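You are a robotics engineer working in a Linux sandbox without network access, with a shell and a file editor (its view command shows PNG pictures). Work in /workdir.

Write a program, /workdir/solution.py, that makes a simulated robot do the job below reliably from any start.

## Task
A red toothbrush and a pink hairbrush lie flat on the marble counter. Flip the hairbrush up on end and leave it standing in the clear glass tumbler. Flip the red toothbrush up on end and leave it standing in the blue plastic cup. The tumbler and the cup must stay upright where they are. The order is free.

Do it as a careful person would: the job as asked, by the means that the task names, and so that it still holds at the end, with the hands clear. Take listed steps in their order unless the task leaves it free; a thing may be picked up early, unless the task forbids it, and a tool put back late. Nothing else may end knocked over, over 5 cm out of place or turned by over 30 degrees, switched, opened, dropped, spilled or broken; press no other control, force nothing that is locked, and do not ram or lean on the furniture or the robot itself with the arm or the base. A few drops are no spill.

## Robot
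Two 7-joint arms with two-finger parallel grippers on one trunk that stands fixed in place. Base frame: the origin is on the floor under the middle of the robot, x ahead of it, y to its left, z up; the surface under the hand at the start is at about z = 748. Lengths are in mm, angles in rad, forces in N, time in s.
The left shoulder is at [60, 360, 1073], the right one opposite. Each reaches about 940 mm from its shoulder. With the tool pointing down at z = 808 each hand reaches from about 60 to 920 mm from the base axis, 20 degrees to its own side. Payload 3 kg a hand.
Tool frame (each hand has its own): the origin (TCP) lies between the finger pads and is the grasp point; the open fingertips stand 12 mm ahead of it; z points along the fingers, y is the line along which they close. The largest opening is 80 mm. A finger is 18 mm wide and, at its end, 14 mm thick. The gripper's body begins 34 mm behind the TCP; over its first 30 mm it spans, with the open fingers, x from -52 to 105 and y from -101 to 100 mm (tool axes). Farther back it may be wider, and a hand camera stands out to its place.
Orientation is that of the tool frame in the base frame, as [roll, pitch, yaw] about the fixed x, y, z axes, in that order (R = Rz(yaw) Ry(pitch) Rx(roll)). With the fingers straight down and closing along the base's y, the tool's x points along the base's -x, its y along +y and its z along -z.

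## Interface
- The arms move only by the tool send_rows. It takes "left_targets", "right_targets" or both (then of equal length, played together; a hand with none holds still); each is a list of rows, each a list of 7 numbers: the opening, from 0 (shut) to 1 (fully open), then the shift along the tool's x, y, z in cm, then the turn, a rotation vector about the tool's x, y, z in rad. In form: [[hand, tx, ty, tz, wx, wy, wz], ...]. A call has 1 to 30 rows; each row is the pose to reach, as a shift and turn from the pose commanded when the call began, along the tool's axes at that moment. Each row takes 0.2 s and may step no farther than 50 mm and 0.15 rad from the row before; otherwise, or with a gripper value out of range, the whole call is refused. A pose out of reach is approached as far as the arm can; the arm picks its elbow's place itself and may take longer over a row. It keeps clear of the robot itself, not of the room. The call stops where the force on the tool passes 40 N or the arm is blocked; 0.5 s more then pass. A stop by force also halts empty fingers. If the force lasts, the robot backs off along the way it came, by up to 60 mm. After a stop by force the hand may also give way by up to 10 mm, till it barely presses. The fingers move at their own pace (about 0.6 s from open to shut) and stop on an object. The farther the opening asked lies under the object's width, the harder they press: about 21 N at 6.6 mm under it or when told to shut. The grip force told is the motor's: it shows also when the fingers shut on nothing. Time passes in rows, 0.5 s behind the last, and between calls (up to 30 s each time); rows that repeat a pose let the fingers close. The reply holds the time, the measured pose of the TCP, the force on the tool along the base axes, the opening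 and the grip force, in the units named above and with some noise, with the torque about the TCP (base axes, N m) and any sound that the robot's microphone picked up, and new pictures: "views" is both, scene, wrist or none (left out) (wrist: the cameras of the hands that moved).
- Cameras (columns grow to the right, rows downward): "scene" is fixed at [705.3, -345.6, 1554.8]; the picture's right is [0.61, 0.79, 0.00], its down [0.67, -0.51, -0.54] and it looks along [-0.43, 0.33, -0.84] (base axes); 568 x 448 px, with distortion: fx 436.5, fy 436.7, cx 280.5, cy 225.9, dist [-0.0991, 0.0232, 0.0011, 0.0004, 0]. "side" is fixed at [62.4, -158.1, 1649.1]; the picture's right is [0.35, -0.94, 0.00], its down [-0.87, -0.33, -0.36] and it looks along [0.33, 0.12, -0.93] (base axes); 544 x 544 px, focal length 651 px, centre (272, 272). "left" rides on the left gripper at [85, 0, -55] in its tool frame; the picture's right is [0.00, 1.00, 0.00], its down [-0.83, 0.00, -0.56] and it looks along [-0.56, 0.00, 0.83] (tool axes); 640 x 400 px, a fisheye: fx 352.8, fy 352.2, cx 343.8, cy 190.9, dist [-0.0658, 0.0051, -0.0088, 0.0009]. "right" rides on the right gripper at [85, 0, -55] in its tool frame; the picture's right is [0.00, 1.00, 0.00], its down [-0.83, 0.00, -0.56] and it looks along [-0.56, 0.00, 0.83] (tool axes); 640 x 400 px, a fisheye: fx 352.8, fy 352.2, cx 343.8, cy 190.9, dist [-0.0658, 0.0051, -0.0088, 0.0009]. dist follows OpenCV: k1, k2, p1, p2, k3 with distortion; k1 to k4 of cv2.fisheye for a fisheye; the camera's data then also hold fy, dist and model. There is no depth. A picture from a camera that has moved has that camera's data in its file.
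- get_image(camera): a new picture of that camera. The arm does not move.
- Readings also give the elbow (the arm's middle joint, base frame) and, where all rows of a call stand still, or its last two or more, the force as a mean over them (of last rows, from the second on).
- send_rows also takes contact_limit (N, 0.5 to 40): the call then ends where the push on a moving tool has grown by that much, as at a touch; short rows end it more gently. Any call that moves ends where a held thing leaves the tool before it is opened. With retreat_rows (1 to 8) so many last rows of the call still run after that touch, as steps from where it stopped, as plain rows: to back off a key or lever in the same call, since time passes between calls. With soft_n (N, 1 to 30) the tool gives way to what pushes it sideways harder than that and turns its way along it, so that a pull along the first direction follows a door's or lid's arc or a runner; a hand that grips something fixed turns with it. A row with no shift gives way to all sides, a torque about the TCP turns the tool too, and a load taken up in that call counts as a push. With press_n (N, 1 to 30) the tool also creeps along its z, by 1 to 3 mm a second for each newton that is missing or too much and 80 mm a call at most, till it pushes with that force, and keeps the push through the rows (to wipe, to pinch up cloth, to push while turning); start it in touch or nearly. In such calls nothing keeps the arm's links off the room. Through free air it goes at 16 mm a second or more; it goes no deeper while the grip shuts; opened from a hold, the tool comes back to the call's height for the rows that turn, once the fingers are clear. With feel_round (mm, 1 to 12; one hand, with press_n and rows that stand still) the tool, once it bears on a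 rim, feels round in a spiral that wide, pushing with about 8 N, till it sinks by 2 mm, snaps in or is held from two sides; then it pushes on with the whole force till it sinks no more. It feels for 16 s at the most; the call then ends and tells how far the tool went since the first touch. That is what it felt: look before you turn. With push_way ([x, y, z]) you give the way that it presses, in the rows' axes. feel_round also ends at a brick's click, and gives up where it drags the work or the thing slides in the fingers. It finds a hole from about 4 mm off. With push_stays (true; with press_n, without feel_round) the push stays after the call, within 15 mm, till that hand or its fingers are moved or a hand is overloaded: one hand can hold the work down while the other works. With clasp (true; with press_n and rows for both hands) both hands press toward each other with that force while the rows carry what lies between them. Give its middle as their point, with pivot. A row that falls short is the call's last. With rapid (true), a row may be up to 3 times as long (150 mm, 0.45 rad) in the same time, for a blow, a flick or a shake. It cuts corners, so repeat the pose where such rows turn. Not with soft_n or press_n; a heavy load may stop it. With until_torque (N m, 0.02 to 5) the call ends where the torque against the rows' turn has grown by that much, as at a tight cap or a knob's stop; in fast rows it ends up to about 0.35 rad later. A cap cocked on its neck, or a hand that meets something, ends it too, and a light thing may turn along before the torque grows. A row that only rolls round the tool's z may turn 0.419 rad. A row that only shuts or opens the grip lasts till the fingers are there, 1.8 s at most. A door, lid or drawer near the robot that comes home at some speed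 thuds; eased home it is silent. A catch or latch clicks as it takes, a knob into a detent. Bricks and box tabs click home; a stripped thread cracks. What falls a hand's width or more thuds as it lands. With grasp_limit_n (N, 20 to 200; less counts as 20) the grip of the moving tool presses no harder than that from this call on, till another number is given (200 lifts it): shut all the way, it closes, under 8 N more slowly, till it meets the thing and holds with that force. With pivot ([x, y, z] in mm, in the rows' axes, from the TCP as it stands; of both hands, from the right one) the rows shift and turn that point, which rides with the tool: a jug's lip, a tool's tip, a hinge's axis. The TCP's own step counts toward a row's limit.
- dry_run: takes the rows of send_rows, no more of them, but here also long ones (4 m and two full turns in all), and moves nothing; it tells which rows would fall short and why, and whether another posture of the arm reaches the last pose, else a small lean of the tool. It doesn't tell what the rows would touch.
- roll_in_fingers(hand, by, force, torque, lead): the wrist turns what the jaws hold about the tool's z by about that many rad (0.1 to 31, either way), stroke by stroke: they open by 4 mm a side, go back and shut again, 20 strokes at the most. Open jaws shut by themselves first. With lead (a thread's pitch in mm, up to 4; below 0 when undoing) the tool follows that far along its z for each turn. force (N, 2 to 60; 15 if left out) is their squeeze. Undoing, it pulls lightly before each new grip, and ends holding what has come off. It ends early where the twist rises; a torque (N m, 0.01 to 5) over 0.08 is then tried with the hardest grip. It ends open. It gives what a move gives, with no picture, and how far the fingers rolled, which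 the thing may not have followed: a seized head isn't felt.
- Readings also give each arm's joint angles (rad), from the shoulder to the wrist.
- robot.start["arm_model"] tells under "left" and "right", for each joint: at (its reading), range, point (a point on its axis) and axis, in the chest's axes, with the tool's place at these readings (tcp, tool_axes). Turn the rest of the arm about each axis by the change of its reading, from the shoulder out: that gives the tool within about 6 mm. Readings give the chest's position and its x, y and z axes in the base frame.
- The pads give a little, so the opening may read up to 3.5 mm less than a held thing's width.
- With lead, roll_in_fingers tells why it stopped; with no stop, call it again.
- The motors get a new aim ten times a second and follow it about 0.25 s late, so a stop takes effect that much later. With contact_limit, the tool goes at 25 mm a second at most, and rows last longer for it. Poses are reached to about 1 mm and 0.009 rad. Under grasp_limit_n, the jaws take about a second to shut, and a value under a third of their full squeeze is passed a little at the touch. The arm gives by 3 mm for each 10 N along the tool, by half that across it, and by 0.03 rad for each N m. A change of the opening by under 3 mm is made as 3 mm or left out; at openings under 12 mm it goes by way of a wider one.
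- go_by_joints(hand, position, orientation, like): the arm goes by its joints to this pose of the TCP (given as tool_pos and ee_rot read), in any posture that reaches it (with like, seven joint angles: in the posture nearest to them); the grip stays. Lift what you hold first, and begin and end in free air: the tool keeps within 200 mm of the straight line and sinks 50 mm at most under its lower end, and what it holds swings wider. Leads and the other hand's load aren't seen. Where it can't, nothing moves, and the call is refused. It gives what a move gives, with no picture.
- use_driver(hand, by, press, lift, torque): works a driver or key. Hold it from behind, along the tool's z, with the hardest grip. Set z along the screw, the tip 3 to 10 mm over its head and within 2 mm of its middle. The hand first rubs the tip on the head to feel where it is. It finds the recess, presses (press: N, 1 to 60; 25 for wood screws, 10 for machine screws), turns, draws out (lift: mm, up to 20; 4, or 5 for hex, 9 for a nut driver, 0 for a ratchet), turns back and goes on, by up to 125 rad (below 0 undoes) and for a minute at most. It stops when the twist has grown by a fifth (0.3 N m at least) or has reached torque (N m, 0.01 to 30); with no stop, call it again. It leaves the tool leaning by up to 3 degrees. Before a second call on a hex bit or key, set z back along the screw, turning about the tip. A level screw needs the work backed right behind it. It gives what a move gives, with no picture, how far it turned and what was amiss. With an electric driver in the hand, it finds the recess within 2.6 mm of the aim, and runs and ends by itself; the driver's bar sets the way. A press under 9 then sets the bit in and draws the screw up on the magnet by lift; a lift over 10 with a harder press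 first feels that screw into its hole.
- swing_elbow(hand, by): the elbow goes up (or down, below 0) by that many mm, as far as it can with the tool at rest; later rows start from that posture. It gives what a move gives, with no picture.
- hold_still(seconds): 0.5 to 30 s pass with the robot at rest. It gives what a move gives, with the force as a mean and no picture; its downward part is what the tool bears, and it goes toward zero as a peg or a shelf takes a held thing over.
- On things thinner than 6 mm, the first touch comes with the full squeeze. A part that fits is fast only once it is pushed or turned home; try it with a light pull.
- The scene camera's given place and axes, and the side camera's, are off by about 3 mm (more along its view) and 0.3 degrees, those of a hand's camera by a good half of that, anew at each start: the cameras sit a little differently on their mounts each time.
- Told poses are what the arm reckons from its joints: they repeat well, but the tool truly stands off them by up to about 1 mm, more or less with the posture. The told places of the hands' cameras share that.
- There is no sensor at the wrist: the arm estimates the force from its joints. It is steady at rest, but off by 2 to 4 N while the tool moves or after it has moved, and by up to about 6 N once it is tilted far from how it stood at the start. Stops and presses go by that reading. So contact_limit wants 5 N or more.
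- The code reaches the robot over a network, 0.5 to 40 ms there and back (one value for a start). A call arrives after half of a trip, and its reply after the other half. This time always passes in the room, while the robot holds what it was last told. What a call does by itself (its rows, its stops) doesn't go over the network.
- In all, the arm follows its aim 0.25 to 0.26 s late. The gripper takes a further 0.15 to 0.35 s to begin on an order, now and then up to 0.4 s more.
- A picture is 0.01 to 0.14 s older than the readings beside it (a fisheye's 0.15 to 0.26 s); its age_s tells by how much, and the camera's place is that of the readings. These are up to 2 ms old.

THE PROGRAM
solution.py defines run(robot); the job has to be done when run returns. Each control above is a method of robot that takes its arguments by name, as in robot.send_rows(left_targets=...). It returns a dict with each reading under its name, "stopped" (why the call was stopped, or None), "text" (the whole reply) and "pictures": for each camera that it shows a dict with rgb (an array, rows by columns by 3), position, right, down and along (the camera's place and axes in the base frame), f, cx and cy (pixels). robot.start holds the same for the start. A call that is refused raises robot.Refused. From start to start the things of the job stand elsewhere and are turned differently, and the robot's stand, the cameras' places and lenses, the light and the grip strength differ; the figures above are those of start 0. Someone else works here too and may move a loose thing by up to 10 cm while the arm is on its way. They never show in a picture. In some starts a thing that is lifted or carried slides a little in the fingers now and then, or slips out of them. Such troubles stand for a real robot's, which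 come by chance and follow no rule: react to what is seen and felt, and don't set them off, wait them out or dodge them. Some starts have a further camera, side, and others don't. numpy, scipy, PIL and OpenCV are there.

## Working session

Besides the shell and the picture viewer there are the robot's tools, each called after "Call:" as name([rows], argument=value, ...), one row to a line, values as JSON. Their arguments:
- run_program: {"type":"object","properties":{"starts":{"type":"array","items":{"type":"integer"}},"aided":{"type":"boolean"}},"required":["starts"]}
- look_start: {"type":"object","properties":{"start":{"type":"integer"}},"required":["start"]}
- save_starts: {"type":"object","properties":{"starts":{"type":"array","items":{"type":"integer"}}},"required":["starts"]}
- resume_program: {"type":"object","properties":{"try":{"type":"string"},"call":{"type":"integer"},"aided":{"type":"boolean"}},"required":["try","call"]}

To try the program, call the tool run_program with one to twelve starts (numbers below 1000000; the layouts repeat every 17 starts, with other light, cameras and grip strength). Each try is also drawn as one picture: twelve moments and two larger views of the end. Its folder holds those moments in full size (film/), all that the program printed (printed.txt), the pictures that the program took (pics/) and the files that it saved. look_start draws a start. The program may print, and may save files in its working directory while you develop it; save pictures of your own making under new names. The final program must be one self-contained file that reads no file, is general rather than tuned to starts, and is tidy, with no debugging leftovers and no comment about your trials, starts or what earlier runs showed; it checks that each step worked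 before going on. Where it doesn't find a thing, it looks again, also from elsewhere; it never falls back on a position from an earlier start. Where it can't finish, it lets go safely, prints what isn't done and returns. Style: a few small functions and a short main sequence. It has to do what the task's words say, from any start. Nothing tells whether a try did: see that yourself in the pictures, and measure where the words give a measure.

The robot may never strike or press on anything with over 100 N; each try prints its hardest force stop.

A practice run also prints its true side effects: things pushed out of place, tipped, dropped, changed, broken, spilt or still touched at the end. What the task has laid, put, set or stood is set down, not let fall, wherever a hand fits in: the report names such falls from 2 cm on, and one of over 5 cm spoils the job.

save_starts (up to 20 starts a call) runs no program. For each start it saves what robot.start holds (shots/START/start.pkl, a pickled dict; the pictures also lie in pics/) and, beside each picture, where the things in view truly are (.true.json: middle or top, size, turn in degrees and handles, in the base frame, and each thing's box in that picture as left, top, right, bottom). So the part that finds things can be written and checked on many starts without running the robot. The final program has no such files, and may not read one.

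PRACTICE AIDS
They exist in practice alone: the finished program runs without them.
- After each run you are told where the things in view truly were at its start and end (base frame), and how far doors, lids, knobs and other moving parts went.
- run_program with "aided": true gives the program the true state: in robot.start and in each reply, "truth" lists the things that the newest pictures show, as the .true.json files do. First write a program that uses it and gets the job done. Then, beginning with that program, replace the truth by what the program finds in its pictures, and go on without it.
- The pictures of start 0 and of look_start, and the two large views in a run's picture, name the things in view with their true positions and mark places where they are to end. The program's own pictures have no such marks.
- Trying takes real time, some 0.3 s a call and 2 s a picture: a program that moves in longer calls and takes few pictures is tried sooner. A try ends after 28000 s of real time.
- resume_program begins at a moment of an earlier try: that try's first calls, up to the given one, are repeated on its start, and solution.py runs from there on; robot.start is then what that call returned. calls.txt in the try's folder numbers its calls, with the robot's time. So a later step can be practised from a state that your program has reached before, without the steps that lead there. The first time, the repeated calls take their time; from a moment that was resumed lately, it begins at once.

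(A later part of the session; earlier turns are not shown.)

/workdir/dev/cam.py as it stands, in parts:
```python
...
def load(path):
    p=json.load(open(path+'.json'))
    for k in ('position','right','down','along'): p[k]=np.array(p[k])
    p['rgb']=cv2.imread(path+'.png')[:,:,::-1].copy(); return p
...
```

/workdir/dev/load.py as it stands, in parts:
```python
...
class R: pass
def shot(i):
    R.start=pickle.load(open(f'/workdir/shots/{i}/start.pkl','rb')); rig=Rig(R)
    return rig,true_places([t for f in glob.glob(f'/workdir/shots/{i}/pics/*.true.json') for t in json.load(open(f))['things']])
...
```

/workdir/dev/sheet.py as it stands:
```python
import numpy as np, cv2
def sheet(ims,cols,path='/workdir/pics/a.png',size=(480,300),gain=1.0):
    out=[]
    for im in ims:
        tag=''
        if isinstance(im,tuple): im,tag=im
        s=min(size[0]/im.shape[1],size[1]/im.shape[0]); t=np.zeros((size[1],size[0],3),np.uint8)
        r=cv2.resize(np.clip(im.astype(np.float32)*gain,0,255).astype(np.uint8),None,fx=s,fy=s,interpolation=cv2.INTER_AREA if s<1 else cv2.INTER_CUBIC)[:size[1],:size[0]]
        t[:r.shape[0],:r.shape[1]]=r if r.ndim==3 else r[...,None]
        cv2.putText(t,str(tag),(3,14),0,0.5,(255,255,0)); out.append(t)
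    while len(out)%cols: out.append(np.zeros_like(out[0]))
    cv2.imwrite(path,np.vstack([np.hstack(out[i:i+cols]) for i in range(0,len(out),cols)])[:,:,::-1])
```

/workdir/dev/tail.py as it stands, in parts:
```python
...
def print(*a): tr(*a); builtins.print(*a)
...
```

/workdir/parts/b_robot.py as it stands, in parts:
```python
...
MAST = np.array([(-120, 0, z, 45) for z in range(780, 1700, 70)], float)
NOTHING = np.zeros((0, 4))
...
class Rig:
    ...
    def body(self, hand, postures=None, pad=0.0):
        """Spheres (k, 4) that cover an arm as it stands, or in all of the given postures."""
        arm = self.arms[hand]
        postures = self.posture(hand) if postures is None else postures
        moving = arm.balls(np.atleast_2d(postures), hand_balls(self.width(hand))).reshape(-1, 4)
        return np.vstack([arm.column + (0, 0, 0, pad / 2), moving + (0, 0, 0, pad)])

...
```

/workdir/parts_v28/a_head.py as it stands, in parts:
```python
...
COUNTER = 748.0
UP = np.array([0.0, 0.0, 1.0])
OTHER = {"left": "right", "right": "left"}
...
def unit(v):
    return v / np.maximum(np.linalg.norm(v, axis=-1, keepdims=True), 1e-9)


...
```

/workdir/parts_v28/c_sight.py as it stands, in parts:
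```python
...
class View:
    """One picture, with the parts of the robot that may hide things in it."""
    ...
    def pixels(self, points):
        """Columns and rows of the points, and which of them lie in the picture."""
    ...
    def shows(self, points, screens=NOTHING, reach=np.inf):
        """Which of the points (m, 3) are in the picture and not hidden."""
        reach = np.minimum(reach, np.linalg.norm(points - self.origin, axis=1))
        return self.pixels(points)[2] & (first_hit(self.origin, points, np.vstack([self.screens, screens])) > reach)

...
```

Call:
run_program(starts=[200,201,202,203,204,205,206,207,208,209,210,211])

```text
start 200: the program ran to its end; ended at 249 s after 165 calls; force stops 0; side effects: none; picture: runs/028_start200/film.png
truly, at the start (base frame, mm): hairbrush middle [499.0, 354.0, 768.0], turned 34.0 degrees; tumbler top [539.0, 95.0, 760.0], turned -2.0 degrees; toothbrush middle [445.0, -309.0, 756.0], turned -55.0 degrees; beaker top [408.0, -47.0, 752.0], turned 97.0 degrees; tumbler middle [539.0, 95.0, 794.0], turned -2.0 degrees; plastic cup middle [408.0, -47.0, 798.0], turned 97.0 degrees; blue cloth middle [709.0, -384.0, 749.0], its own corners [[562.0, -529.0, 749.0], [843.0, -531.0, 749.0], [851.0, -248.0, 749.0], [569.0, -245.0, 749.0]], 100% lying open; bar of soap middle [885.0, -150.0, 772.0], turned -81.0 degrees; lid middle [995.0, -135.0, 949.0], turned -80.0 degrees; soap dish middle [885.0, -150.0, 760.0], turned -85.0 degrees; sponge middle [898.0, -287.0, 764.0]; spray bottle trigger middle [933.0, -467.0, 973.0], turned to -0.0 degrees (shut 0.0, open 20.0); mouthwash bottle middle [995.0, -135.0, 854.0], turned -80.0 degrees; toothbrush middle [975.0, -336.0, 846.0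], turned 134.0 degrees; soap pump bottle pump middle [997.0, -11.0, 906.0], slid to -0.0 (shut 0.0, open 13.0)
truly, at the end (base frame, mm): hairbrush middle [540.0, 124.0, 865.0], turned 88.0 degrees; tumbler top [539.0, 95.0, 760.0], turned -2.0 degrees; toothbrush middle [386.0, -36.0, 846.0], turned 163.0 degrees; beaker top [408.0, -47.0, 752.0], turned 97.0 degrees; socket switch middle [720.0, -535.0, 1147.0], turned to -7.0 degrees (shut -7.0, open 7.0)
truly, parts that move: spray bottle trigger turns from 0 (shut) to 20 (open) degrees: -0 at the start, -0 to -0 on the way, -0 at the end; soap pump bottle pump slides from 0 (shut) to 13 (open) mm: -0 at the start, -0 to -0 on the way, -0 at the end; socket switch turns from -7 (shut) to 7 (open) degrees: -7 at the start, -7 to -7 on the way, -7 at the end; top vanity drawer slides from 0 (shut) to 575 (open) mm: 0 at the start, 0 to 0 on the way, 0 at the end; second vanity drawer slides from 0 (shut) to 575 (open) mm: 0 at the start, 0 to 0 on the way, 0 at the end; third vanity drawer slides from 0 (shut) to 575 (open) mm: 0 at the start, 0 to 0 on the way, 0 at the end; pop-up drain stopper slides from 0 (shut) to 10 (open) mm: -0 at the start, -0 to -0 on the way, -0 at the end; tap lever turns from 0 (shut) to 40 (open) degrees: -0 at the start, -0 to -0 on the way, -0 at the end
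Setback: the toothbrush no longer lies where it did.
Setback: the hairbrush slipped out of the fingers.
Setback: the hairbrush slipped out of the fingers.
Done: the toothbrush stands in the plastic cup.
Done: the hairbrush stands in the tumbler.

start 201: the program ran to its end; ended at 179 s after 115 calls; force stops 0; side effects: none; picture: runs/028_start201/film.png
truly, at the start (base frame, mm): hairbrush middle [651.0, 369.0, 768.0], turned 89.0 degrees; tumbler top [721.0, -4.0, 760.0], turned 168.0 degrees; toothbrush middle [525.0, -64.0, 756.0], turned 13.0 degrees; beaker top [648.0, -250.0, 752.0], turned -173.0 degrees; plastic cup middle [648.0, -250.0, 798.0], turned -173.0 degrees; tumbler middle [721.0, -4.0, 794.0], turned 168.0 degrees
truly, at the end (base frame, mm): hairbrush middle [744.0, 14.0, 865.0], turned 35.0 degrees; tumbler top [721.0, -4.0, 760.0], turned 169.0 degrees; toothbrush middle [666.0, -248.0, 838.0], turned 16.0 degrees; beaker top [647.0, -250.0, 752.0], turned -173.0 degrees
truly, parts that move: top vanity drawer slides from 0 (shut) to 575 (open) mm: 0 at the start, 0 to 0 on the way, 0 at the end; second vanity drawer slides from 0 (shut) to 575 (open) mm: 0 at the start, 0 to 0 on the way, 0 at the end; third vanity drawer slides from 0 (shut) to 575 (open) mm: 0 at the start, 0 to 0 on the way, 0 at the end; towel ring turns from 0 (shut) to 100 (open) degrees: 0 at the start, 0 to 0 on the way, 0 at the end; pop-up drain stopper slides from 0 (shut) to 10 (open) mm: -0 at the start, -0 to -0 on the way, -0 at the end; soap pump bottle pump slides from 0 (shut) to 13 (open) mm: -0 at the start, -0 to -0 on the way, -0 at the end
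Setback: the toothbrush no longer lies where it did.
Done: the toothbrush stands in the plastic cup.
Done: the hairbrush stands in the tumbler.

start 202: the program ran to its end; ended at 135 s after 90 calls; force stops 0; side effects: none; picture: runs/028_start202/film.png
truly, at the start (base frame, mm): hairbrush middle [522.0, 292.0, 768.0], turned 114.0 degrees; tumbler top [508.0, -31.0, 760.0], turned 160.0 degrees; toothbrush middle [583.0, -193.0, 756.0], turned 34.0 degrees; beaker top [608.0, -333.0, 752.0], turned 173.0 degrees; plastic cup middle [608.0, -333.0, 798.0], turned 173.0 degrees; tumbler middle [508.0, -31.0, 794.0], turned 160.0 degrees
truly, at the end (base frame, mm): hairbrush middle [535.0, -22.0, 865.0], turned 20.0 degrees; tumbler top [508.0, -31.0, 760.0], turned 160.0 degrees; toothbrush middle [625.0, -339.0, 838.0], turned -21.0 degrees; beaker top [608.0, -333.0, 752.0], turned 173.0 degrees
truly, parts that move: top vanity drawer slides from 0 (shut) to 575 (open) mm: 0 at the start, 0 to 0 on the way, 0 at the end; second vanity drawer slides from 0 (shut) to 575 (open) mm: 0 at the start, 0 to 0 on the way, 0 at the end; third vanity drawer slides from 0 (shut) to 575 (open) mm: 0 at the start, 0 to 0 on the way, 0 at the end; socket switch turns from -7 (shut) to 7 (open) degrees: -7 at the start, -7 to -7 on the way, -7 at the end; towel ring turns from 0 (shut) to 100 (open) degrees: 0 at the start, 0 to 0 on the way, 0 at the end
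Done: the toothbrush stands in the plastic cup.
Done: the hairbrush stands in the tumbler.

start 203: the program ran to its end; ended at 268 s after 185 calls; force stops 0; side effects: none; picture: runs/028_start203/film.png
truly, at the start (base frame, mm): hairbrush middle [574.0, 280.0, 768.0], turned 88.0 degrees; tumbler top [440.0, -10.0, 760.0], turned -158.0 degrees; toothbrush middle [472.0, -399.0, 756.0], turned -58.0 degrees; beaker top [625.0, 0.0, 752.0], turned 146.0 degrees; plastic cup middle [625.0, 0.0, 798.0], turned 146.0 degrees; tumbler middle [440.0, -10.0, 794.0], turned -158.0 degrees; blue cloth middle [809.0, -384.0, 749.0], its own corners [[662.0, -529.0, 749.0], [943.0, -531.0, 749.0], [951.0, -248.0, 749.0], [669.0, -245.0, 749.0]], 100% lying open; top vanity drawer middle [698.0, -233.0, 653.0], slid to 0.0 (shut 0.0, open 575.0)
truly, at the end (base frame, mm): hairbrush middle [461.0, 9.0, 865.0], turned 42.0 degrees; tumbler top [440.0, -10.0, 760.0], turned -158.0 degrees; toothbrush middle [620.0, 17.0, 838.0], turned 103.0 degrees; beaker top [625.0, 0.0, 752.0], turned 146.0 degrees
truly, parts that move: top vanity drawer slides from 0 (shut) to 575 (open) mm: 0 at the start, 0 to 0 on the way, 0 at the end; second vanity drawer slides from 0 (shut) to 575 (open) mm: 0 at the start, 0 to 0 on the way, 0 at the end; soap pump bottle pump slides from 0 (shut) to 13 (open) mm: -0 at the start, -0 to -0 on the way, -0 at the end; third vanity drawer slides from 0 (shut) to 575 (open) mm: 0 at the start, 0 to 0 on the way, 0 at the end; spray bottle trigger turns from 0 (shut) to 20 (open) degrees: -0 at the start, -0 to -0 on the way, -0 at the end; pop-up drain stopper slides from 0 (shut) to 10 (open) mm: -0 at the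 start, -0 to -0 on the way, -0 at the end; socket switch turns from -7 (shut) to 7 (open) degrees: -7 at the start, -7 to -7 on the way, -7 at the end
Setback: the toothbrush slipped out of the fingers.
Setback: the toothbrush no longer lies where it did.
Setback: the toothbrush slipped out of the fingers.
Setback: the toothbrush slipped out of the fingers.
Done: the toothbrush stands in the plastic cup.
Done: the hairbrush stands in the tumbler.

start 204: the program ran to its end; ended at 162 s after 114 calls; force stops 0; side effects: none; picture: runs/028_start204/film.png
truly, at the start (base frame, mm): hairbrush middle [401.0, 42.0, 768.0], turned -18.0 degrees; tumbler top [442.0, -230.0, 760.0], turned -19.0 degrees; toothbrush middle [323.0, -176.0, 756.0], turned -66.0 degrees; beaker top [551.0, -220.0, 752.0], turned -90.0 degrees; socket switch middle [620.0, -585.0, 1147.0], turned to -7.0 degrees (shut -7.0, open 7.0); blue cloth middle [609.0, -434.0, 749.0], its own corners [[462.0, -579.0, 749.0], [743.0, -581.0, 749.0], [751.0, -298.0, 749.0], [469.0, -295.0, 749.0]], 100% lying open; spray bottle trigger middle [833.0, -517.0, 973.0], turned to -0.0 degrees (shut 0.0, open 20.0); plastic cup middle [551.0, -220.0, 798.0], turned -90.0 degrees; tumbler middle [442.0, -230.0, 794.0], turned -19.0 degrees; nail brush middle [778.0, -542.0, 765.0], turned -88.0 degrees; spray bottle middle [865.0, -535.0, 883.0], turned -30.0 degrees; sponge middle [798.0, -337.0, 764.0]; toothbrush middle [875.0, -386.0, 846.0], turned 134.0 degrees; worn toothbrush middle [907.0, -423.0, 846.0], turned -46.0 degrees; toothbrush cup middle [890.0, -405.0, 798.0], turned -70.0 degrees; soap pump bottle pump middle [897.0, -61.0, 906.0], slid to -0.0 (shut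 0.0, open 13.0)
truly, at the end (base frame, mm): hairbrush middle [458.0, -254.0, 865.0], turned -58.0 degrees; tumbler top [442.0, -230.0, 760.0], turned -19.0 degrees; toothbrush middle [544.0, -237.0, 838.0], turned -108.0 degrees; beaker top [551.0, -220.0, 752.0], turned -90.0 degrees; socket switch middle [620.0, -585.0, 1147.0], turned to -7.0 degrees (shut -7.0, open 7.0)
truly, parts that move: socket switch turns from -7 (shut) to 7 (open) degrees: -7 at the start, -7 to -7 on the way, -7 at the end; spray bottle trigger turns from 0 (shut) to 20 (open) degrees: -0 at the start, -0 to -0 on the way, -0 at the end; soap pump bottle pump slides from 0 (shut) to 13 (open) mm: -0 at the start, -0 to -0 on the way, -0 at the end
Done: the toothbrush stands in the plastic cup.
Done: the hairbrush stands in the tumbler.

start 205: the program ran to its end; ended at 127 s after 90 calls; force stops 0; side effects: none; picture: runs/028_start205/film.png
truly, at the start (base frame, mm): hairbrush middle [342.0, 251.0, 768.0], turned -90.0 degrees; tumbler top [462.0, 90.0, 760.0], turned 136.0 degrees; toothbrush middle [266.0, 88.0, 756.0], turned -97.0 degrees; beaker top [377.0, -112.0, 752.0], turned -169.0 degrees; lid middle [895.0, -185.0, 949.0], turned -80.0 degrees; tumbler middle [462.0, 90.0, 794.0], turned 136.0 degrees; soap pump bottle pump middle [897.0, -60.0, 906.0], slid to -0.0 (shut 0.0, open 13.0); plastic cup middle [377.0, -112.0, 798.0], turned -169.0 degrees; bar of soap middle [785.0, -200.0, 772.0], turned -81.0 degrees; soap dish middle [785.0, -200.0, 760.0], turned -85.0 degrees; mouthwash bottle middle [895.0, -185.0, 854.0], turned -80.0 degrees; tap lever middle [848.0, 497.0, 844.0], turned to -0.0 degrees (shut 0.0, open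 40.0); soap pump bottle middle [900.0, -70.0, 816.0], turned -75.0 degrees; tap temperature dial middle [867.0, 496.0, 836.0], turned to 0.0 degrees (shut 0.0, open 90.0); sponge middle [798.0, -337.0, 764.0]; green cloth middle [688.0, 672.0, 760.0], its own corners [[697.0, 760.0, 752.0], [746.0, 717.0, 754.0], [712.0, 767.0, 752.0], [668.0, 701.0, 757.0]], 21% lying open
truly, at the end (base frame, mm): hairbrush middle [485.0, 72.0, 865.0], turned -38.0 degrees; tumbler top [462.0, 90.0, 760.0], turned 136.0 degrees; toothbrush middle [391.0, -124.0, 838.0], turned -29.0 degrees; beaker top [377.0, -112.0, 752.0], turned -169.0 degrees
truly, parts that move: soap pump bottle pump slides from 0 (shut) to 13 (open) mm: -0 at the start, -0 to -0 on the way, -0 at the end; tap lever turns from 0 (shut) to 40 (open) degrees: -0 at the start, -0 to -0 on the way, -0 at the end; tap temperature dial turns from 0 (shut) to 90 (open) degrees: 0 at the start, 0 to 0 on the way, 0 at the end; top vanity drawer slides from 0 (shut) to 575 (open) mm: 0 at the start, 0 to 0 on the way, 0 at the end; second vanity drawer slides from 0 (shut) to 575 (open) mm: 0 at the start, 0 to 0 on the way, 0 at the end; socket switch turns from -7 (shut) to 7 (open) degrees: -7 at the start, -7 to -7 on the way, -7 at the end
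Done: the toothbrush stands in the plastic cup.
Done: the hairbrush stands in the tumbler.

start 206: the program ran to its end; ended at 300 s after 200 calls; force stops 0; side effects: none; picture: runs/028_start206/film.png
truly, at the start (base frame, mm): hairbrush middle [272.0, 180.0, 768.0], turned -111.0 degrees; tumbler top [474.0, 120.0, 760.0], turned -72.0 degrees; toothbrush middle [309.0, 1.0, 756.0], turned -174.0 degrees; beaker top [402.0, -215.0, 752.0], turned 29.0 degrees; plastic cup middle [402.0, -215.0, 798.0], turned 29.0 degrees; tumbler middle [474.0, 120.0, 794.0], turned -72.0 degrees; blue cloth middle [609.0, -384.0, 749.0], its own corners [[462.0, -529.0, 749.0], [743.0, -531.0, 749.0], [751.0, -248.0, 749.0], [469.0, -245.0, 749.0]], 100% lying open; bar of soap middle [785.0, -150.0, 772.0], turned -81.0 degrees; lid middle [895.0, -135.0, 949.0], turned -80.0 degrees; soap dish middle [785.0, -150.0, 760.0], turned -85.0 degrees; sponge middle [798.0, -287.0, 764.0]; top vanity drawer middle [498.0, -233.0, 653.0], slid to 0.0 (shut 0.0, open 575.0); toothbrush middle [875.0, -336.0, 846.0], turned 134.0 degrees; mouthwash bottle middle [895.0, -135.0, 854.0], turned -80.0 degrees; soap pump bottle pump middle [897.0, -11.0, 906.0], slid to -0.0 (shut 0.0, open 13.0); toothbrush cup middle [890.0, -355.0, 798.0], turned -70.0 degrees
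truly, at the end (base frame, mm): hairbrush middle [501.0, 108.0, 865.0], turned -25.0 degrees; tumbler top [474.0, 120.0, 760.0], turned -72.0 degrees; toothbrush middle [409.0, -239.0, 834.0], turned -72.0 degrees; beaker top [402.0, -214.0, 752.0], turned 29.0 degrees; socket switch middle [620.0, -535.0, 1147.0], turned to -7.0 degrees (shut -7.0, open 7.0); plastic cup middle [402.0, -214.0, 798.0], turned 29.0 degrees
truly, parts that move: top vanity drawer slides from 0 (shut) to 575 (open) mm: 0 at the start, 0 to 0 on the way, 0 at the end; soap pump bottle pump slides from 0 (shut) to 13 (open) mm: -0 at the start, -0 to -0 on the way, -0 at the end; socket switch turns from -7 (shut) to 7 (open) degrees: -7 at the start, -7 to -7 on the way, -7 at the end; tap lever turns from 0 (shut) to 40 (open) degrees: -0 at the start, -0 to -0 on the way, -0 at the end; spray bottle trigger turns from 0 (shut) to 20 (open) degrees: -0 at the start, -0 to -0 on the way, -0 at the end; second vanity drawer slides from 0 (shut) to 575 (open) mm: 0 at the start, 0 to 0 on the way, 0 at the end; third vanity drawer slides from 0 (shut) to 575 (open) mm: 0 at the start, 0 to 0 on the way, 0 at the end
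Setback: the brush slipped out of the fingers.
Setback: the toothbrush slipped out of the fingers.
Setback: the toothbrush slipped out of the fingers.
Done: the toothbrush stands in the plastic cup.
Done: the hairbrush stands in the tumbler.

start 207: the program ran to its end; ended at 161 s after 115 calls; force stops 0; side effects: none; picture: runs/028_start207/film.png
truly, at the start (base frame, mm): hairbrush middle [323.0, 138.0, 768.0], turned -79.0 degrees; tumbler top [463.0, 116.0, 760.0], turned 129.0 degrees; toothbrush middle [384.0, -161.0, 756.0], turned 26.0 degrees; beaker top [387.0, -355.0, 752.0], turned 45.0 degrees; plastic cup middle [387.0, -355.0, 798.0], turned 45.0 degrees; tumbler middle [463.0, 116.0, 794.0], turned 129.0 degrees; blue cloth middle [659.0, -384.0, 749.0], its own corners [[512.0, -529.0, 749.0], [793.0, -531.0, 749.0], [801.0, -248.0, 749.0], [519.0, -245.0, 749.0]], 100% lying open
truly, at the end (base frame, mm): hairbrush middle [491.0, 109.0, 865.0], turned -17.0 degrees; tumbler top [463.0, 116.0, 760.0], turned 129.0 degrees; toothbrush middle [389.0, -373.0, 838.0], turned -85.0 degrees; beaker top [387.0, -355.0, 752.0], turned 45.0 degrees; plastic cup middle [387.0, -355.0, 798.0], turned 45.0 degrees
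truly, parts that move: spray bottle trigger turns from 0 (shut) to 20 (open) degrees: -0 at the start, -0 to -0 on the way, -0 at the end; socket switch turns from -7 (shut) to 7 (open) degrees: -7 at the start, -7 to -7 on the way, -7 at the end; tap lever turns from 0 (shut) to 40 (open) degrees: -0 at the start, -0 to -0 on the way, -0 at the end; tap temperature dial turns from 0 (shut) to 90 (open) degrees: 0 at the start, 0 to 0 on the way, 0 at the end; pop-up drain stopper slides from 0 (shut) to 10 (open) mm: -0 at the start, -0 to -0 on the way, -0 at the end
Done: the toothbrush stands in the plastic cup.
Done: the hairbrush stands in the tumbler.

start 208: the program ran to its end; ended at 415 s after 244 calls; force stops 0; side effects: none; picture: runs/028_start208/film.png
truly, at the start (base frame, mm): hairbrush middle [335.0, 391.0, 768.0], turned 84.0 degrees; tumbler top [296.0, -56.0, 760.0], turned 38.0 degrees; toothbrush middle [334.0, -291.0, 756.0], turned 165.0 degrees; beaker top [434.0, -102.0, 752.0], turned 39.0 degrees; spray bottle trigger middle [833.0, -467.0, 973.0], turned to -0.0 degrees (shut 0.0, open 20.0); blue cloth middle [609.0, -384.0, 749.0], its own corners [[462.0, -529.0, 749.0], [743.0, -531.0, 749.0], [751.0, -248.0, 749.0], [469.0, -245.0, 749.0]], 100% lying open; toothbrush middle [875.0, -336.0, 846.0], turned 134.0 degrees; sponge middle [798.0, -287.0, 764.0]; lid middle [895.0, -135.0, 949.0], turned -80.0 degrees; nail brush middle [778.0, -492.0, 765.0], turned -88.0 degrees; spray bottle middle [865.0, -485.0, 883.0], turned -30.0 degrees; worn toothbrush middle [907.0, -373.0, 846.0], turned -46.0 degrees; bar of soap middle [785.0, -150.0, 772.0], turned -81.0 degrees; plastic cup middle [434.0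, -102.0, 798.0], turned 39.0 degrees; toothbrush cup middle [890.0, -355.0, 798.0], turned -70.0 degrees; soap dish middle [785.0, -150.0, 760.0], turned -85.0 degrees
truly, at the end (base frame, mm): hairbrush middle [325.0, -59.0, 865.0], turned -5.0 degrees; tumbler top [296.0, -56.0, 760.0], turned 39.0 degrees; toothbrush middle [419.0, -113.0, 838.0], turned -143.0 degrees; beaker top [434.0, -102.0, 752.0], turned 39.0 degrees; socket switch middle [620.0, -535.0, 1147.0], turned to -7.0 degrees (shut -7.0, open 7.0)
truly, parts that move: spray bottle trigger turns from 0 (shut) to 20 (open) degrees: -0 at the start, -0 to -0 on the way, -0 at the end; socket switch turns from -7 (shut) to 7 (open) degrees: -7 at the start, -7 to -7 on the way, -7 at the end; top vanity drawer slides from 0 (shut) to 575 (open) mm: 0 at the start, 0 to 0 on the way, 0 at the end; second vanity drawer slides from 0 (shut) to 575 (open) mm: 0 at the start, 0 to 0 on the way, 0 at the end; third vanity drawer slides from 0 (shut) to 575 (open) mm: 0 at the start, 0 to 0 on the way, 0 at the end; soap pump bottle pump slides from 0 (shut) to 13 (open) mm: -0 at the start, -0 to -0 on the way, -0 at the end; towel ring turns from 0 (shut) to 100 (open) degrees: 0 at the start, 0 to 0 on the way, 0 at the end; pop-up drain stopper slides from 0 (shut) to 10 (open) mm: -0 at the start, -0 to -0 on the way, -0 at the end
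Setback: the toothbrush slipped out of the fingers.
Setback: the hairbrush no longer lies where it did.
Setback: the hairbrush slipped out of the fingers.
Setback: the hairbrush slipped out of the fingers.
Setback: the hairbrush slipped out of the fingers.
Setback: the hairbrush slipped out of the fingers.
Done: the toothbrush stands in the plastic cup.
Done: the hairbrush stands in the tumbler.

start 209: the program ran to its end; ended at 131 s after 87 calls; force stops 0; side effects: none; picture: runs/028_start209/film.png
truly, at the start (base frame, mm): hairbrush middle [434.0, 494.0, 768.0], turned 99.0 degrees; tumbler top [273.0, 0.0, 760.0], turned -13.0 degrees; toothbrush middle [358.0, -212.0, 756.0], turned -63.0 degrees; beaker top [391.0, -53.0, 752.0], turned -16.0 degrees; plastic cup middle [391.0, -53.0, 798.0], turned -16.0 degrees; tumbler middle [273.0, 0.0, 794.0], turned -13.0 degrees; top vanity drawer middle [498.0, -283.0, 653.0], slid to 0.0 (shut 0.0, open 575.0); bar of soap middle [785.0, -200.0, 772.0], turned -81.0 degrees; soap dish middle [785.0, -200.0, 760.0], turned -85.0 degrees; blue cloth middle [609.0, -434.0, 749.0], its own corners [[462.0, -579.0, 749.0], [743.0, -581.0, 749.0], [751.0, -298.0, 749.0], [470.0, -295.0, 749.0]], 100% lying open; lid middle [895.0, -185.0, 949.0], turned -80.0 degrees; sponge middle [798.0, -337.0, 764.0]; soap pump bottle pump middle [897.0, -60.0, 906.0], slid to -0.0 (shut 0.0, open 13.0); mouthwash bottle middle [895.0, -185.0, 854.0], turned -80.0 degrees; soap pump bottle middle [900.0, -70.0, 816.0], turned -75.0 degrees
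truly, at the end (base frame, mm): hairbrush middle [302.0, 7.0, 865.0], turned 8.0 degrees; tumbler top [273.0, 0.0, 760.0], turned -13.0 degrees; toothbrush middle [402.0, -39.0, 838.0], turned 53.0 degrees; beaker top [391.0, -53.0, 752.0], turned -16.0 degrees
truly, parts that move: top vanity drawer slides from 0 (shut) to 575 (open) mm: 0 at the start, 0 to 0 on the way, 0 at the end; soap pump bottle pump slides from 0 (shut) to 13 (open) mm: -0 at the start, -0 to -0 on the way, -0 at the end; second vanity drawer slides from 0 (shut) to 575 (open) mm: 0 at the start, 0 to 0 on the way, 0 at the end; third vanity drawer slides from 0 (shut) to 575 (open) mm: 0 at the start, 0 to 0 on the way, 0 at the end; towel ring turns from 0 (shut) to 100 (open) degrees: 0 at the start, 0 to 0 on the way, 0 at the end; tap lever turns from 0 (shut) to 40 (open) degrees: -0 at the start, -0 to -0 on the way, -0 at the end; tap temperature dial turns from 0 (shut) to 90 (open) degrees: 0 at the start, 0 to 0 on the way, 0 at the end; pop-up drain stopper slides from 0 (shut) to 10 (open) mm: -0 at the start, -0 to -0 on the way, -0 at the end
Done: the toothbrush stands in the plastic cup.
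Done: the hairbrush stands in the tumbler.

start 210: the program ran to its end; ended at 227 s after 159 calls; force stops 0; side effects: none; picture: runs/028_start210/film.png
truly, at the start (base frame, mm): hairbrush middle [358.0, 277.0, 768.0], turned -52.0 degrees; tumbler top [287.0, -151.0, 760.0], turned -150.0 degrees; toothbrush middle [396.0, -167.0, 756.0], turned -100.0 degrees; beaker top [404.0, -393.0, 752.0], turned -177.0 degrees; plastic cup middle [404.0, -393.0, 798.0], turned -177.0 degrees; blue cloth middle [609.0, -384.0, 749.0], its own corners [[462.0, -529.0, 749.0], [743.0, -531.0, 749.0], [751.0, -248.0, 749.0], [470.0, -245.0, 749.0]], 100% lying open; soap pump bottle pump middle [897.0, -10.0, 906.0], slid to -0.0 (shut 0.0, open 13.0); lid middle [895.0, -135.0, 949.0], turned -80.0 degrees; tumbler middle [287.0, -151.0, 794.0], turned -150.0 degrees; soap pump bottle middle [900.0, -20.0, 816.0], turned -75.0 degrees; nail brush middle [778.0, -492.0, 765.0], turned -88.0 degrees; sponge middle [798.0, -287.0, 764.0]; mouthwash bottle middle [895.0, -135.0, 854.0], turned -80.0 degrees; bar of soap middle [785.0, -150.0, 772.0], turned -81.0 degrees; soap dish middle [785.0, -150.0, 760.0], turned -85.0 degrees; toothbrush middle [875.0, -336.0, 846.0], turned 134.0 degrees
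truly, at the end (base frame, mm): hairbrush middle [286.0, -180.0, 865.0], turned -88.0 degrees; tumbler top [287.0, -151.0, 760.0], turned -150.0 degrees; toothbrush middle [398.0, -410.0, 838.0], turned -106.0 degrees; beaker top [404.0, -393.0, 752.0], turned -177.0 degrees; socket switch middle [620.0, -535.0, 1147.0], turned to -7.0 degrees (shut -7.0, open 7.0); plastic cup middle [404.0, -393.0, 798.0], turned -177.0 degrees
truly, parts that move: soap pump bottle pump slides from 0 (shut) to 13 (open) mm: -0 at the start, -0 to -0 on the way, -0 at the end; socket switch turns from -7 (shut) to 7 (open) degrees: -7 at the start, -7 to -7 on the way, -7 at the end; top vanity drawer slides from 0 (shut) to 575 (open) mm: 0 at the start, 0 to 0 on the way, 0 at the end; second vanity drawer slides from 0 (shut) to 575 (open) mm: 0 at the start, 0 to 0 on the way, 0 at the end; pop-up drain stopper slides from 0 (shut) to 10 (open) mm: -0 at the start, -0 to -0 on the way, -0 at the end; spray bottle trigger turns from 0 (shut) to 20 (open) degrees: -0 at the start, -0 to -0 on the way, -0 at the end
Setback: the toothbrush no longer lies where it did.
Setback: the toothbrush slipped out of the fingers.
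Done: the toothbrush stands in the plastic cup.
Done: the hairbrush stands in the tumbler.

start 211: the program ran to its end; ended at 127 s after 87 calls; force stops 0; side effects: none; picture: runs/028_start211/film.png
truly, at the start (base frame, mm): hairbrush middle [425.0, 393.0, 768.0], turned -141.0 degrees; tumbler top [458.0, -112.0, 760.0], turned 21.0 degrees; toothbrush middle [304.0, -292.0, 756.0], turned -76.0 degrees; beaker top [513.0, 0.0, 752.0], turned -22.0 degrees; tumbler middle [458.0, -112.0, 794.0], turned 21.0 degrees; plastic cup middle [513.0, 0.0, 798.0], turned -22.0 degrees; blue cloth middle [659.0, -384.0, 749.0], its own corners [[512.0, -529.0, 749.0], [793.0, -531.0, 749.0], [801.0, -248.0, 749.0], [519.0, -245.0, 749.0]], 100% lying open; top vanity drawer middle [548.0, -233.0, 653.0], slid to 0.0 (shut 0.0, open 575.0)
truly, at the end (base frame, mm): hairbrush middle [431.0, -122.0, 865.0], turned -160.0 degrees; tumbler top [458.0, -112.0, 760.0], turned 21.0 degrees; toothbrush middle [517.0, 18.0, 838.0], turned 74.0 degrees; beaker top [513.0, 0.0, 752.0], turned -22.0 degrees; socket switch middle [670.0, -535.0, 1147.0], turned to -7.0 degrees (shut -7.0, open 7.0)
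truly, parts that move: top vanity drawer slides from 0 (shut) to 575 (open) mm: 0 at the start, 0 to 0 on the way, 0 at the end; socket switch turns from -7 (shut) to 7 (open) degrees: -7 at the start, -7 to -7 on the way, -7 at the end; second vanity drawer slides from 0 (shut) to 575 (open) mm: 0 at the start, 0 to 0 on the way, 0 at the end; spray bottle trigger turns from 0 (shut) to 20 (open) degrees: -0 at the start, -0 to -0 on the way, -0 at the end; third vanity drawer slides from 0 (shut) to 575 (open) mm: 0 at the start, 0 to 0 on the way, 0 at the end; soap pump bottle pump slides from 0 (shut) to 13 (open) mm: -0 at the start, -0 to -0 on the way, -0 at the end; towel ring turns from 0 (shut) to 100 (open) degrees: 0 at the start, 0 to 0 on the way, 0 at the end
Done: the toothbrush stands in the plastic cup.
Done: the hairbrush stands in the tumbler.
```

View /workdir/runs/028_start200/film.png

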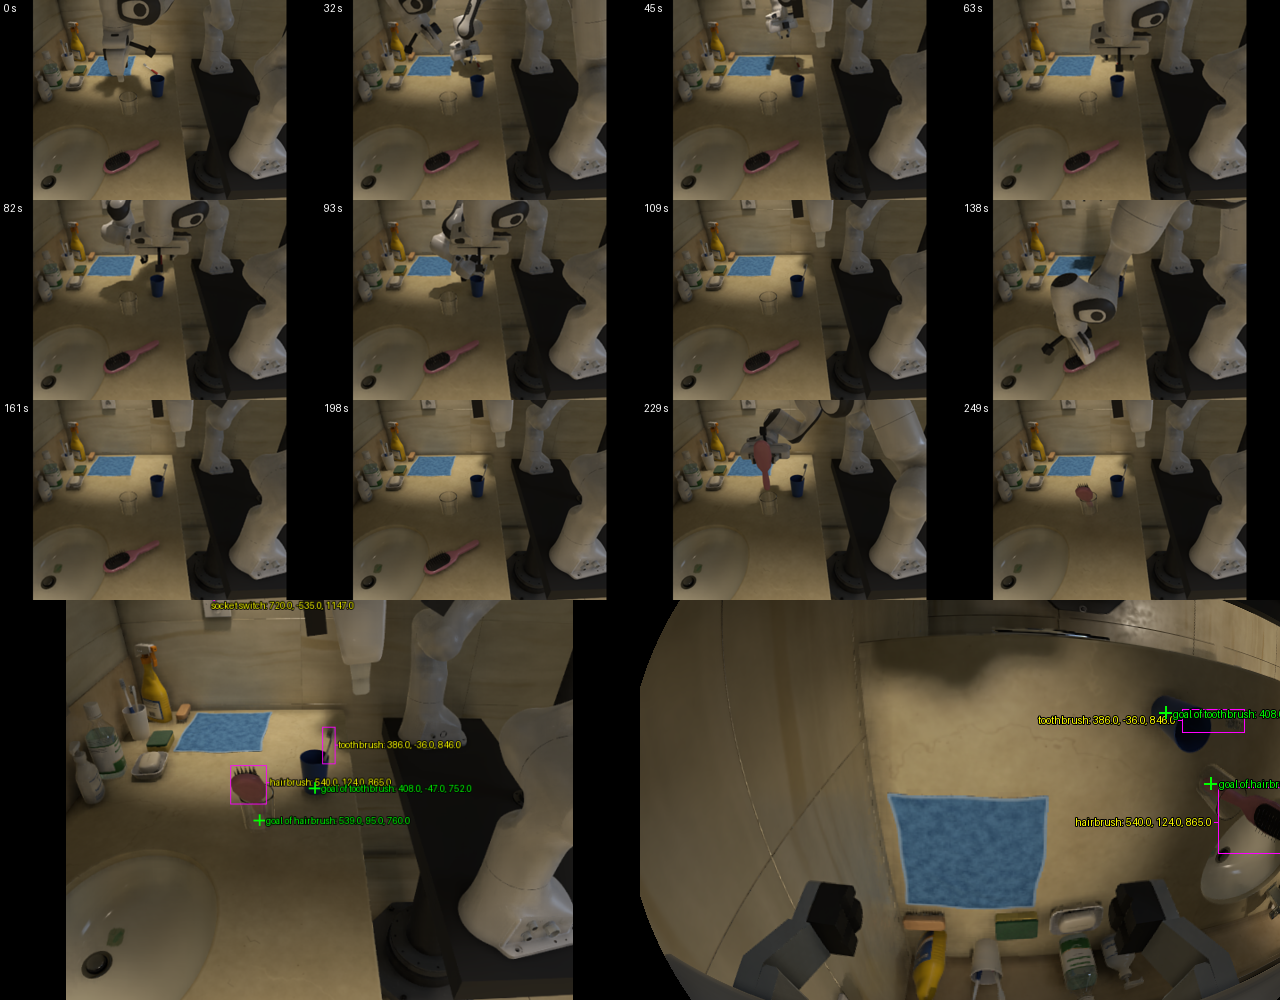

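View /workdir/runs/028_start206/film.png

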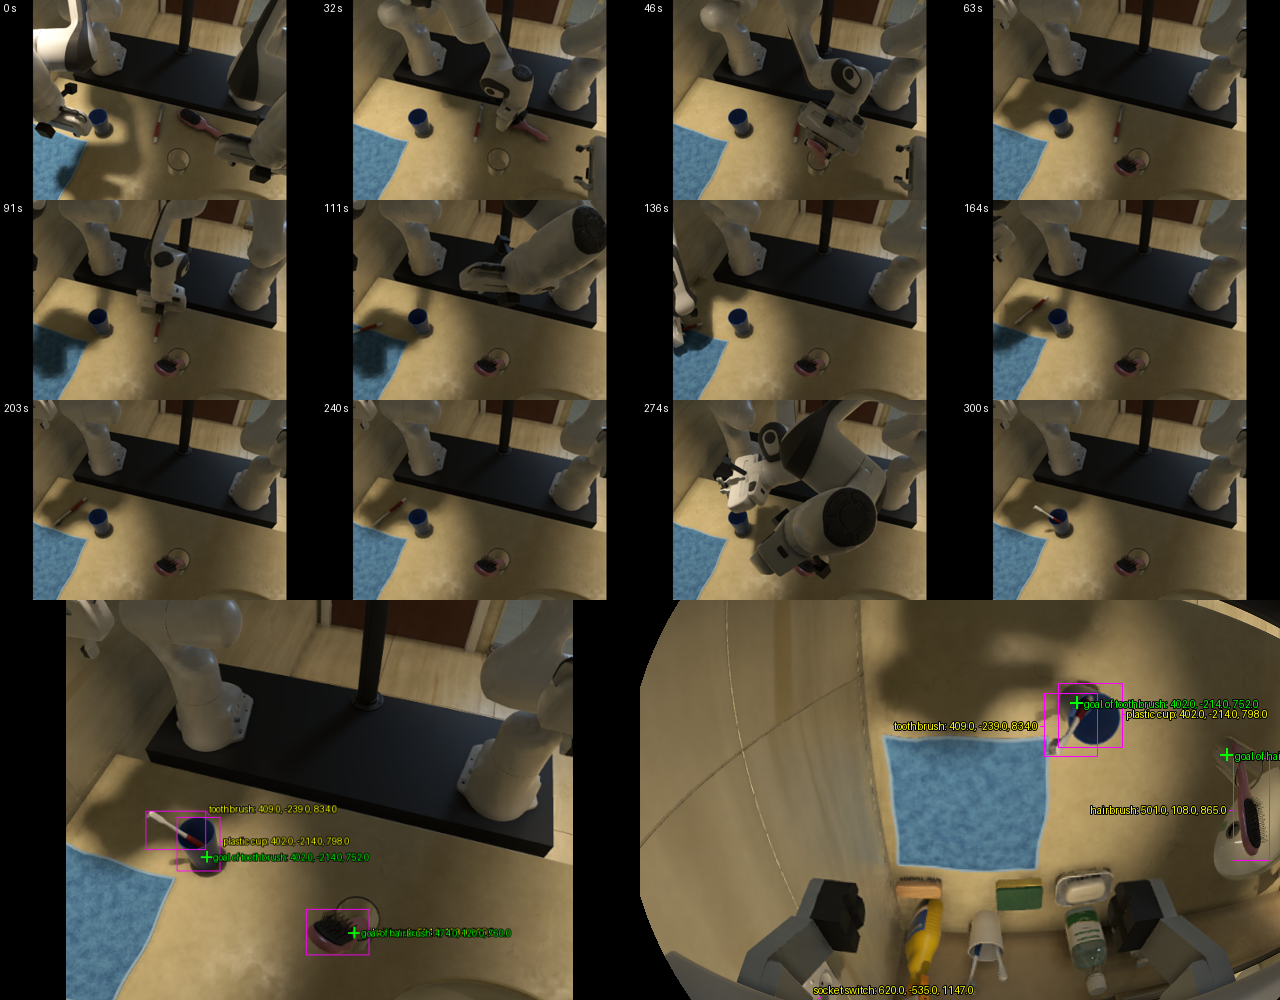

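```bash
cd /workdir && ls dev shots | head -80; cat dev/load.py; sed -n 1,40p dev/replay.py; cat dev/drops.py; cat dev/truthplaces.py
```

```text
dev:
aided_job.py
aimtest.py
base.py
bedtest.py
cam.py
colours.py
cuptest.py
depthtest.py
drops.py
findtest.py
griptest.py
heldtest.py
kin.py
load.py
plantest.py
replay.py
shape.py
sheet.py
simjob.py
t.py
t2.py
tail.py
truthplaces.py

shots:
0
1
10
11
12
13
14
15
16
17
18
19
2
20
21
22
23
24
25
26
27
28
29
3
30
31
32
33
34
35
36
37
38
39
4
40
41
42
43
44
45
46
47
48
49
5
50
51
52
53
54
55
56
6
import sys,pickle,json,time,glob,os
sys.path.insert(0,'/workdir/dev')
from sheet import sheet
exec(''.join(open(f).read() for f in sorted(glob.glob('/workdir/parts/*.py'))+['/workdir/dev/truthplaces.py']))
np.set_printoptions(precision=2,suppress=True,linewidth=200)
class R: pass
def shot(i):
    R.start=pickle.load(open(f'/workdir/shots/{i}/start.pkl','rb')); rig=Rig(R)
    return rig,true_places([t for f in glob.glob(f'/workdir/shots/{i}/pics/*.true.json') for t in json.load(open(f))['things']])
def paint(m):
    im=np.zeros(m['red'].shape+(3,),np.float32)
    for k,c in dict(white=(170,170,170),black=(0,110,0),line=(90,90,0),red=(255,0,0),pink=(255,80,255),blue=(0,60,255)).items():
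        im=im*(1-m[k][...,None])+m[k][...,None]*np.array(c)
    return im
def crop(view,thing,pose,half=70,maps=False,mark=True):
    c=carried(pose,np.array([[getattr(thing,'length',0)/2,0,getattr(thing,'height',0)*0.7]]))
    u,v,ok=view.pixels(c)
    r=max(12,int(half/np.linalg.norm(c-view.origin)*view.picture['f']))
    M=np.array([[120/r,0,120-u[0]*120/r],[0,120/r,120-v[0]*120/r]],np.float32)
    src=paint(view.colours) if maps is True else (np.dstack([view.colours[maps]*255]*3) if maps else np.clip(view.picture['rgb']*1.6,0,255))
    im=cv2.warpAffine(src.astype(np.uint8),M,(240,240),flags=cv2.INTER_CUBIC)
    if mark:
        P,d,w=pattern(thing,pose,view.origin); Q=carried(pose,P); sh=view.shows(Q,reach=d); a,b,_=view.pixels(Q)
        for x,y,k,s in zip(a*M[0,0]+M[0,2],b*M[1,1]+M[1,2],w.T,sh):
            if s and k.max()>0 and 0<=x<240 and 0<=y<240: im[int(y),int(x)]=(0,255,0) if k[0]>0 else (0,255,255)
    return im
NAMES={t.name:t for t in CUPS+BRUSHES}
def entry(e,start=0):
    R.start=pickle.load(open(f'/workdir/shots/{start}/start.pkl','rb')); rig=Rig(R); rig.now=e['now']
    return rig,View(e['pic'],np.vstack([MAST]+[rig.body(h) for h in OTHER])),true_places(e['truth'] or [])
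def overlay(view,thing,pose,maps=False,screens=NOTHING,gain=1.7):
    im=(paint(view.colours) if maps else np.clip(view.picture['rgb']*gain,0,255)).astype(np.uint8).copy()
    P,d,w=pattern(thing,pose,view.origin,2500); Q=carried(pose,P); sh=view.shows(Q,screens,d); a,b,_=view.pixels(Q)
    for x,y,k,s in zip(a,b,w.T,sh):
        if s and k.max()>0: im[int(y):int(y)+2,int(x):int(x)+2]=(0,255,0) if k[0]>0 else (0,255,255)
    return im
exec(open('/workdir/dev/load.py').read())
from itertools import groupby
def err(t,p,pl): return '' if t not in pl else ((p[:2,3]-pl[t][:2,3]) if t in CUPS else (ends(t,p)-ends(t,pl[t])).ravel()).round()
def groups(run):
    st=int(run.split('start')[1])%17; L=pickle.load(open(f'/workdir/runs/{run}/log.pkl','rb'))
    for (tag,_),grp in groupby(enumerate(L),key=lambda e:(e[1]['tag'],e[1]['now']['clock'])):
        grp=list(grp); E=[entry(e,st) for _,e in grp]
        yield tag,grp,[e[1] for e in E],E[0][0],{k:v for e in E for k,v in e[2].items()},{NAMES.get(k,k):v for k,v in grp[0][1]['places'].items()}
if __name__=='__main__':
  for run in sys.argv[2:]:
    out=[]
    for tag,grp,views,rig,pl,places in groups(run):
        if tag not in sys.argv[1]: continue
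        if tag=='pick':
            h=grp[0][1]['cam']; b=TOOTHBRUSH if rig.width(h)<50 else HAIRBRUSH
            if b.name[0].upper() not in sys.argv[1]: continue
            s=settle(views,b,places[b],screens_of(places,b)); out.append('p%d %.2f %s'%(grp[0][0],s.match,np.abs(err(b,s.pose,pl)).max() if b in pl else ''))
        if tag=='insert' and 'hold' in grp[-1][1]:
            e=grp[-1][1]; h=min(OTHER,key=rig.width); b=TOOTHBRUSH if rig.width(h)<30 else HAIRBRUSH; tool=rig.pose(h); places[b]=tool@e['hold']
            if b.name[0].upper() not in sys.argv[1]: continue
            hd=find_held(views,b,tool,e['hold'],screens_of(places,b))
            out.append('i%d %.2f %s'%(grp[0][0],hd.match,err(b,hd.pose,pl)[:3] if b in pl else ''))
    print(run,' | '.join(out),flush=True)

# ---- practice: drop on purpose
_stand=stand; COUNT={}; RND=np.random.default_rng()
DROPS={'hairbrush':4,'toothbrush':0}
def stand(rig,places,plan):
    n=COUNT[plan.brush]=COUNT.get(plan.brush,0)+1
    if n>DROPS[plan.brush.name]: return _stand(rig,places,plan)
    hand=plan.hand
    carry(rig,plan,raised(plan.grasp,HOVER))
    turn=np.r_[RND.choice([-1,1])*RND.uniform(0.3,0.9),RND.uniform(-0.5,0.5),0]
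    rig.slide(hand,raised(rig.pose(hand),40)@motion(turn=turn))
    tr('DROP w',rig.width(hand))
    rig.grip(hand,80)
    rig.slide(hand,raised(plan.grasp,HOVER+40))
    for c in ('left','right','scene'):
        T=[t for t in rig.robot.r.get_image(camera=c)['truth'] if t['name']==plan.brush.name]
        if T: tr('LANDED',T[0]); break
    raise Setback('dropped for practice')
def true_places(things):
    out={}
    for t in things:
        if 'centre' not in t or 'size' not in t: continue
        for b in BRUSHES:
            if t['name']==b.name and not (b is TOOTHBRUSH and t['centre'][2]==846 and t['tilt']==81):
                c=np.array(t['centre']); x=unit(c-np.array(t['handles'][0])); 
                if t['foot_top_z'][1]<825:
                    x2=heading(np.radians(t['yaw'])); x=x2 if t['tilt']<20 else unit(x*(1,1,0)); o=c-x*b.length/2; o[2]=COUNTER+b.rests[0][2]
                    out[b]=frame(o,x,UP)
                else:
                    z=unit(UP-x*x[2]); out[b]=frame(c-x*b.length/2,x,z)
        for c in CUPS:
            if t['name']==c.name: out[c]=motion((t['centre'][0],t['centre'][1],COUNTER))
    return out
```

```bash
cd /workdir && export OMP_NUM_THREADS=1 OPENBLAS_NUM_THREADS=1 && cat > dev/tap.py <<'E'
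exec(open('/workdir/dev/load.py').read())
# cloth corner per start, from the true places of fixed things
def corner(i):
    T=[t for f in glob.glob(f'/workdir/shots/{i}/pics/*.true.json') for t in json.load(open(f))['things']]
    ref={'blue cloth':(147,145),'tap lever':(386,1076),'top vanity drawer':(36,296),'bar of soap':(323,379),'sponge':(336,242),'socket switch':(158,-6),'pop-up drain stopper':(302,913)}
    for t in T:
        if t['name'] in ref and 'centre' in t: return np.r_[np.array(t['centre'][:2])-ref[t['name']],COUNTER]
V=[]
for i in sorted(map(int,os.listdir('shots'))):
    c=corner(i)
    if c is None: continue
    rig,_=shot(i)
    for cam,p in R.start['pictures'].items():
        v=View(p,np.vstack([MAST]+[rig.body(h) for h in OTHER]))
        pt=np.array([c+(340,1070,100),c+(340,1070,200),c+(250,1000,100)])
        if v.shows(pt).all(): V.append((i,cam,v,c))
print([(i,cam,(v.origin-c).round().tolist()) for i,cam,v,c in V])
pickle.dump([(i,cam,v.picture,c) for i,cam,v,c in V],open('/tmp/tapviews.pkl','wb'))
E
python dev/tap.py
```

```text
[(0, 'left', [-137.0, 612.0, 366.0]), (1, 'left', [30.0, 929.0, 362.0]), (3, 'left', [12.0, 696.0, 372.0]), (5, 'scene', [-447.0, 1424.0, 745.0]), (8, 'scene', [-148.0, 1657.0, 1261.0]), (19, 'left', [-4.0, 746.0, 347.0]), (29, 'left', [27.0, 764.0, 382.0]), (34, 'scene', [-440.0, 2045.0, 1376.0]), (39, 'scene', [-374.0, 1840.0, 791.0]), (39, 'left', [-38.0, 990.0, 383.0]), (41, 'left', [-34.0, 728.0, 361.0]), (42, 'scene', [-355.0, 1405.0, 988.0]), (51, 'left', [-66.0, 645.0, 331.0]), (52, 'left', [-15.0, 1000.0, 353.0]), (53, 'left', [-46.0, 711.0, 346.0]), (55, 'left', [77.0, 842.0, 341.0]), (56, 'scene', [-311.0, 1414.0, 793.0])]
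```

```bash
cd /workdir && export OMP_NUM_THREADS=1 OPENBLAS_NUM_THREADS=1 && cat > dev/tap2.py <<'E'
exec(open('/workdir/dev/load.py').read())
V=pickle.load(open('/tmp/tapviews.pkl','rb'))
BALLS=np.array(eval(sys.argv[1]),float).reshape(-1,4)
ims=[]
for i,cam,p,c in V:
    if (i,cam) not in [(0,'left'),(1,'left'),(3,'left'),(5,'scene'),(8,'scene'),(39,'scene'),(39,'left'),(42,'scene'),(52,'left'),(55,'left'),(56,'scene'),(51,'left')]: continue
    v=View(p,NOTHING); mid=c+(330,1060,90)
    u,w,_=v.pixels(mid[None]); r=190/np.linalg.norm(mid-v.origin)*p['f']; S=160/r
    M=np.array([[S,0,160-u[0]*S],[0,S,160-w[0]*S]],np.float32)
    im=cv2.warpAffine(np.clip(p['rgb']*1.7,0,255).astype(np.uint8),M,(320,320),flags=cv2.INTER_CUBIC)
    for b in BALLS:
        ctr=c+b[:3]; d=unit(ctr-v.origin); e1=unit(np.cross(d,UP)); e2=np.cross(d,e1); a=np.linspace(0,6.28,40)
        uu,ww,_=v.pixels(ctr+b[3]*(np.outer(np.cos(a),e1)+np.outer(np.sin(a),e2)))
        cv2.polylines(im,[np.c_[uu*S+M[0,2],ww*S+M[1,2]].astype(np.int32)],True,(0,255,0),1)
    cv2.putText(im,f'{i} {cam}',(3,14),0,0.5,(255,255,0),1); ims.append(im)
cv2.imwrite('/tmp/tap.png',np.vstack([np.hstack(ims[k:k+4]) for k in (0,4,8)])[...,::-1])
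E
python dev/tap2.py "[(372,1126,0,4),(386,1076,96,4),(405,1075,88,4),(302,913,-134,4)]"
```

```text
(no output)
```

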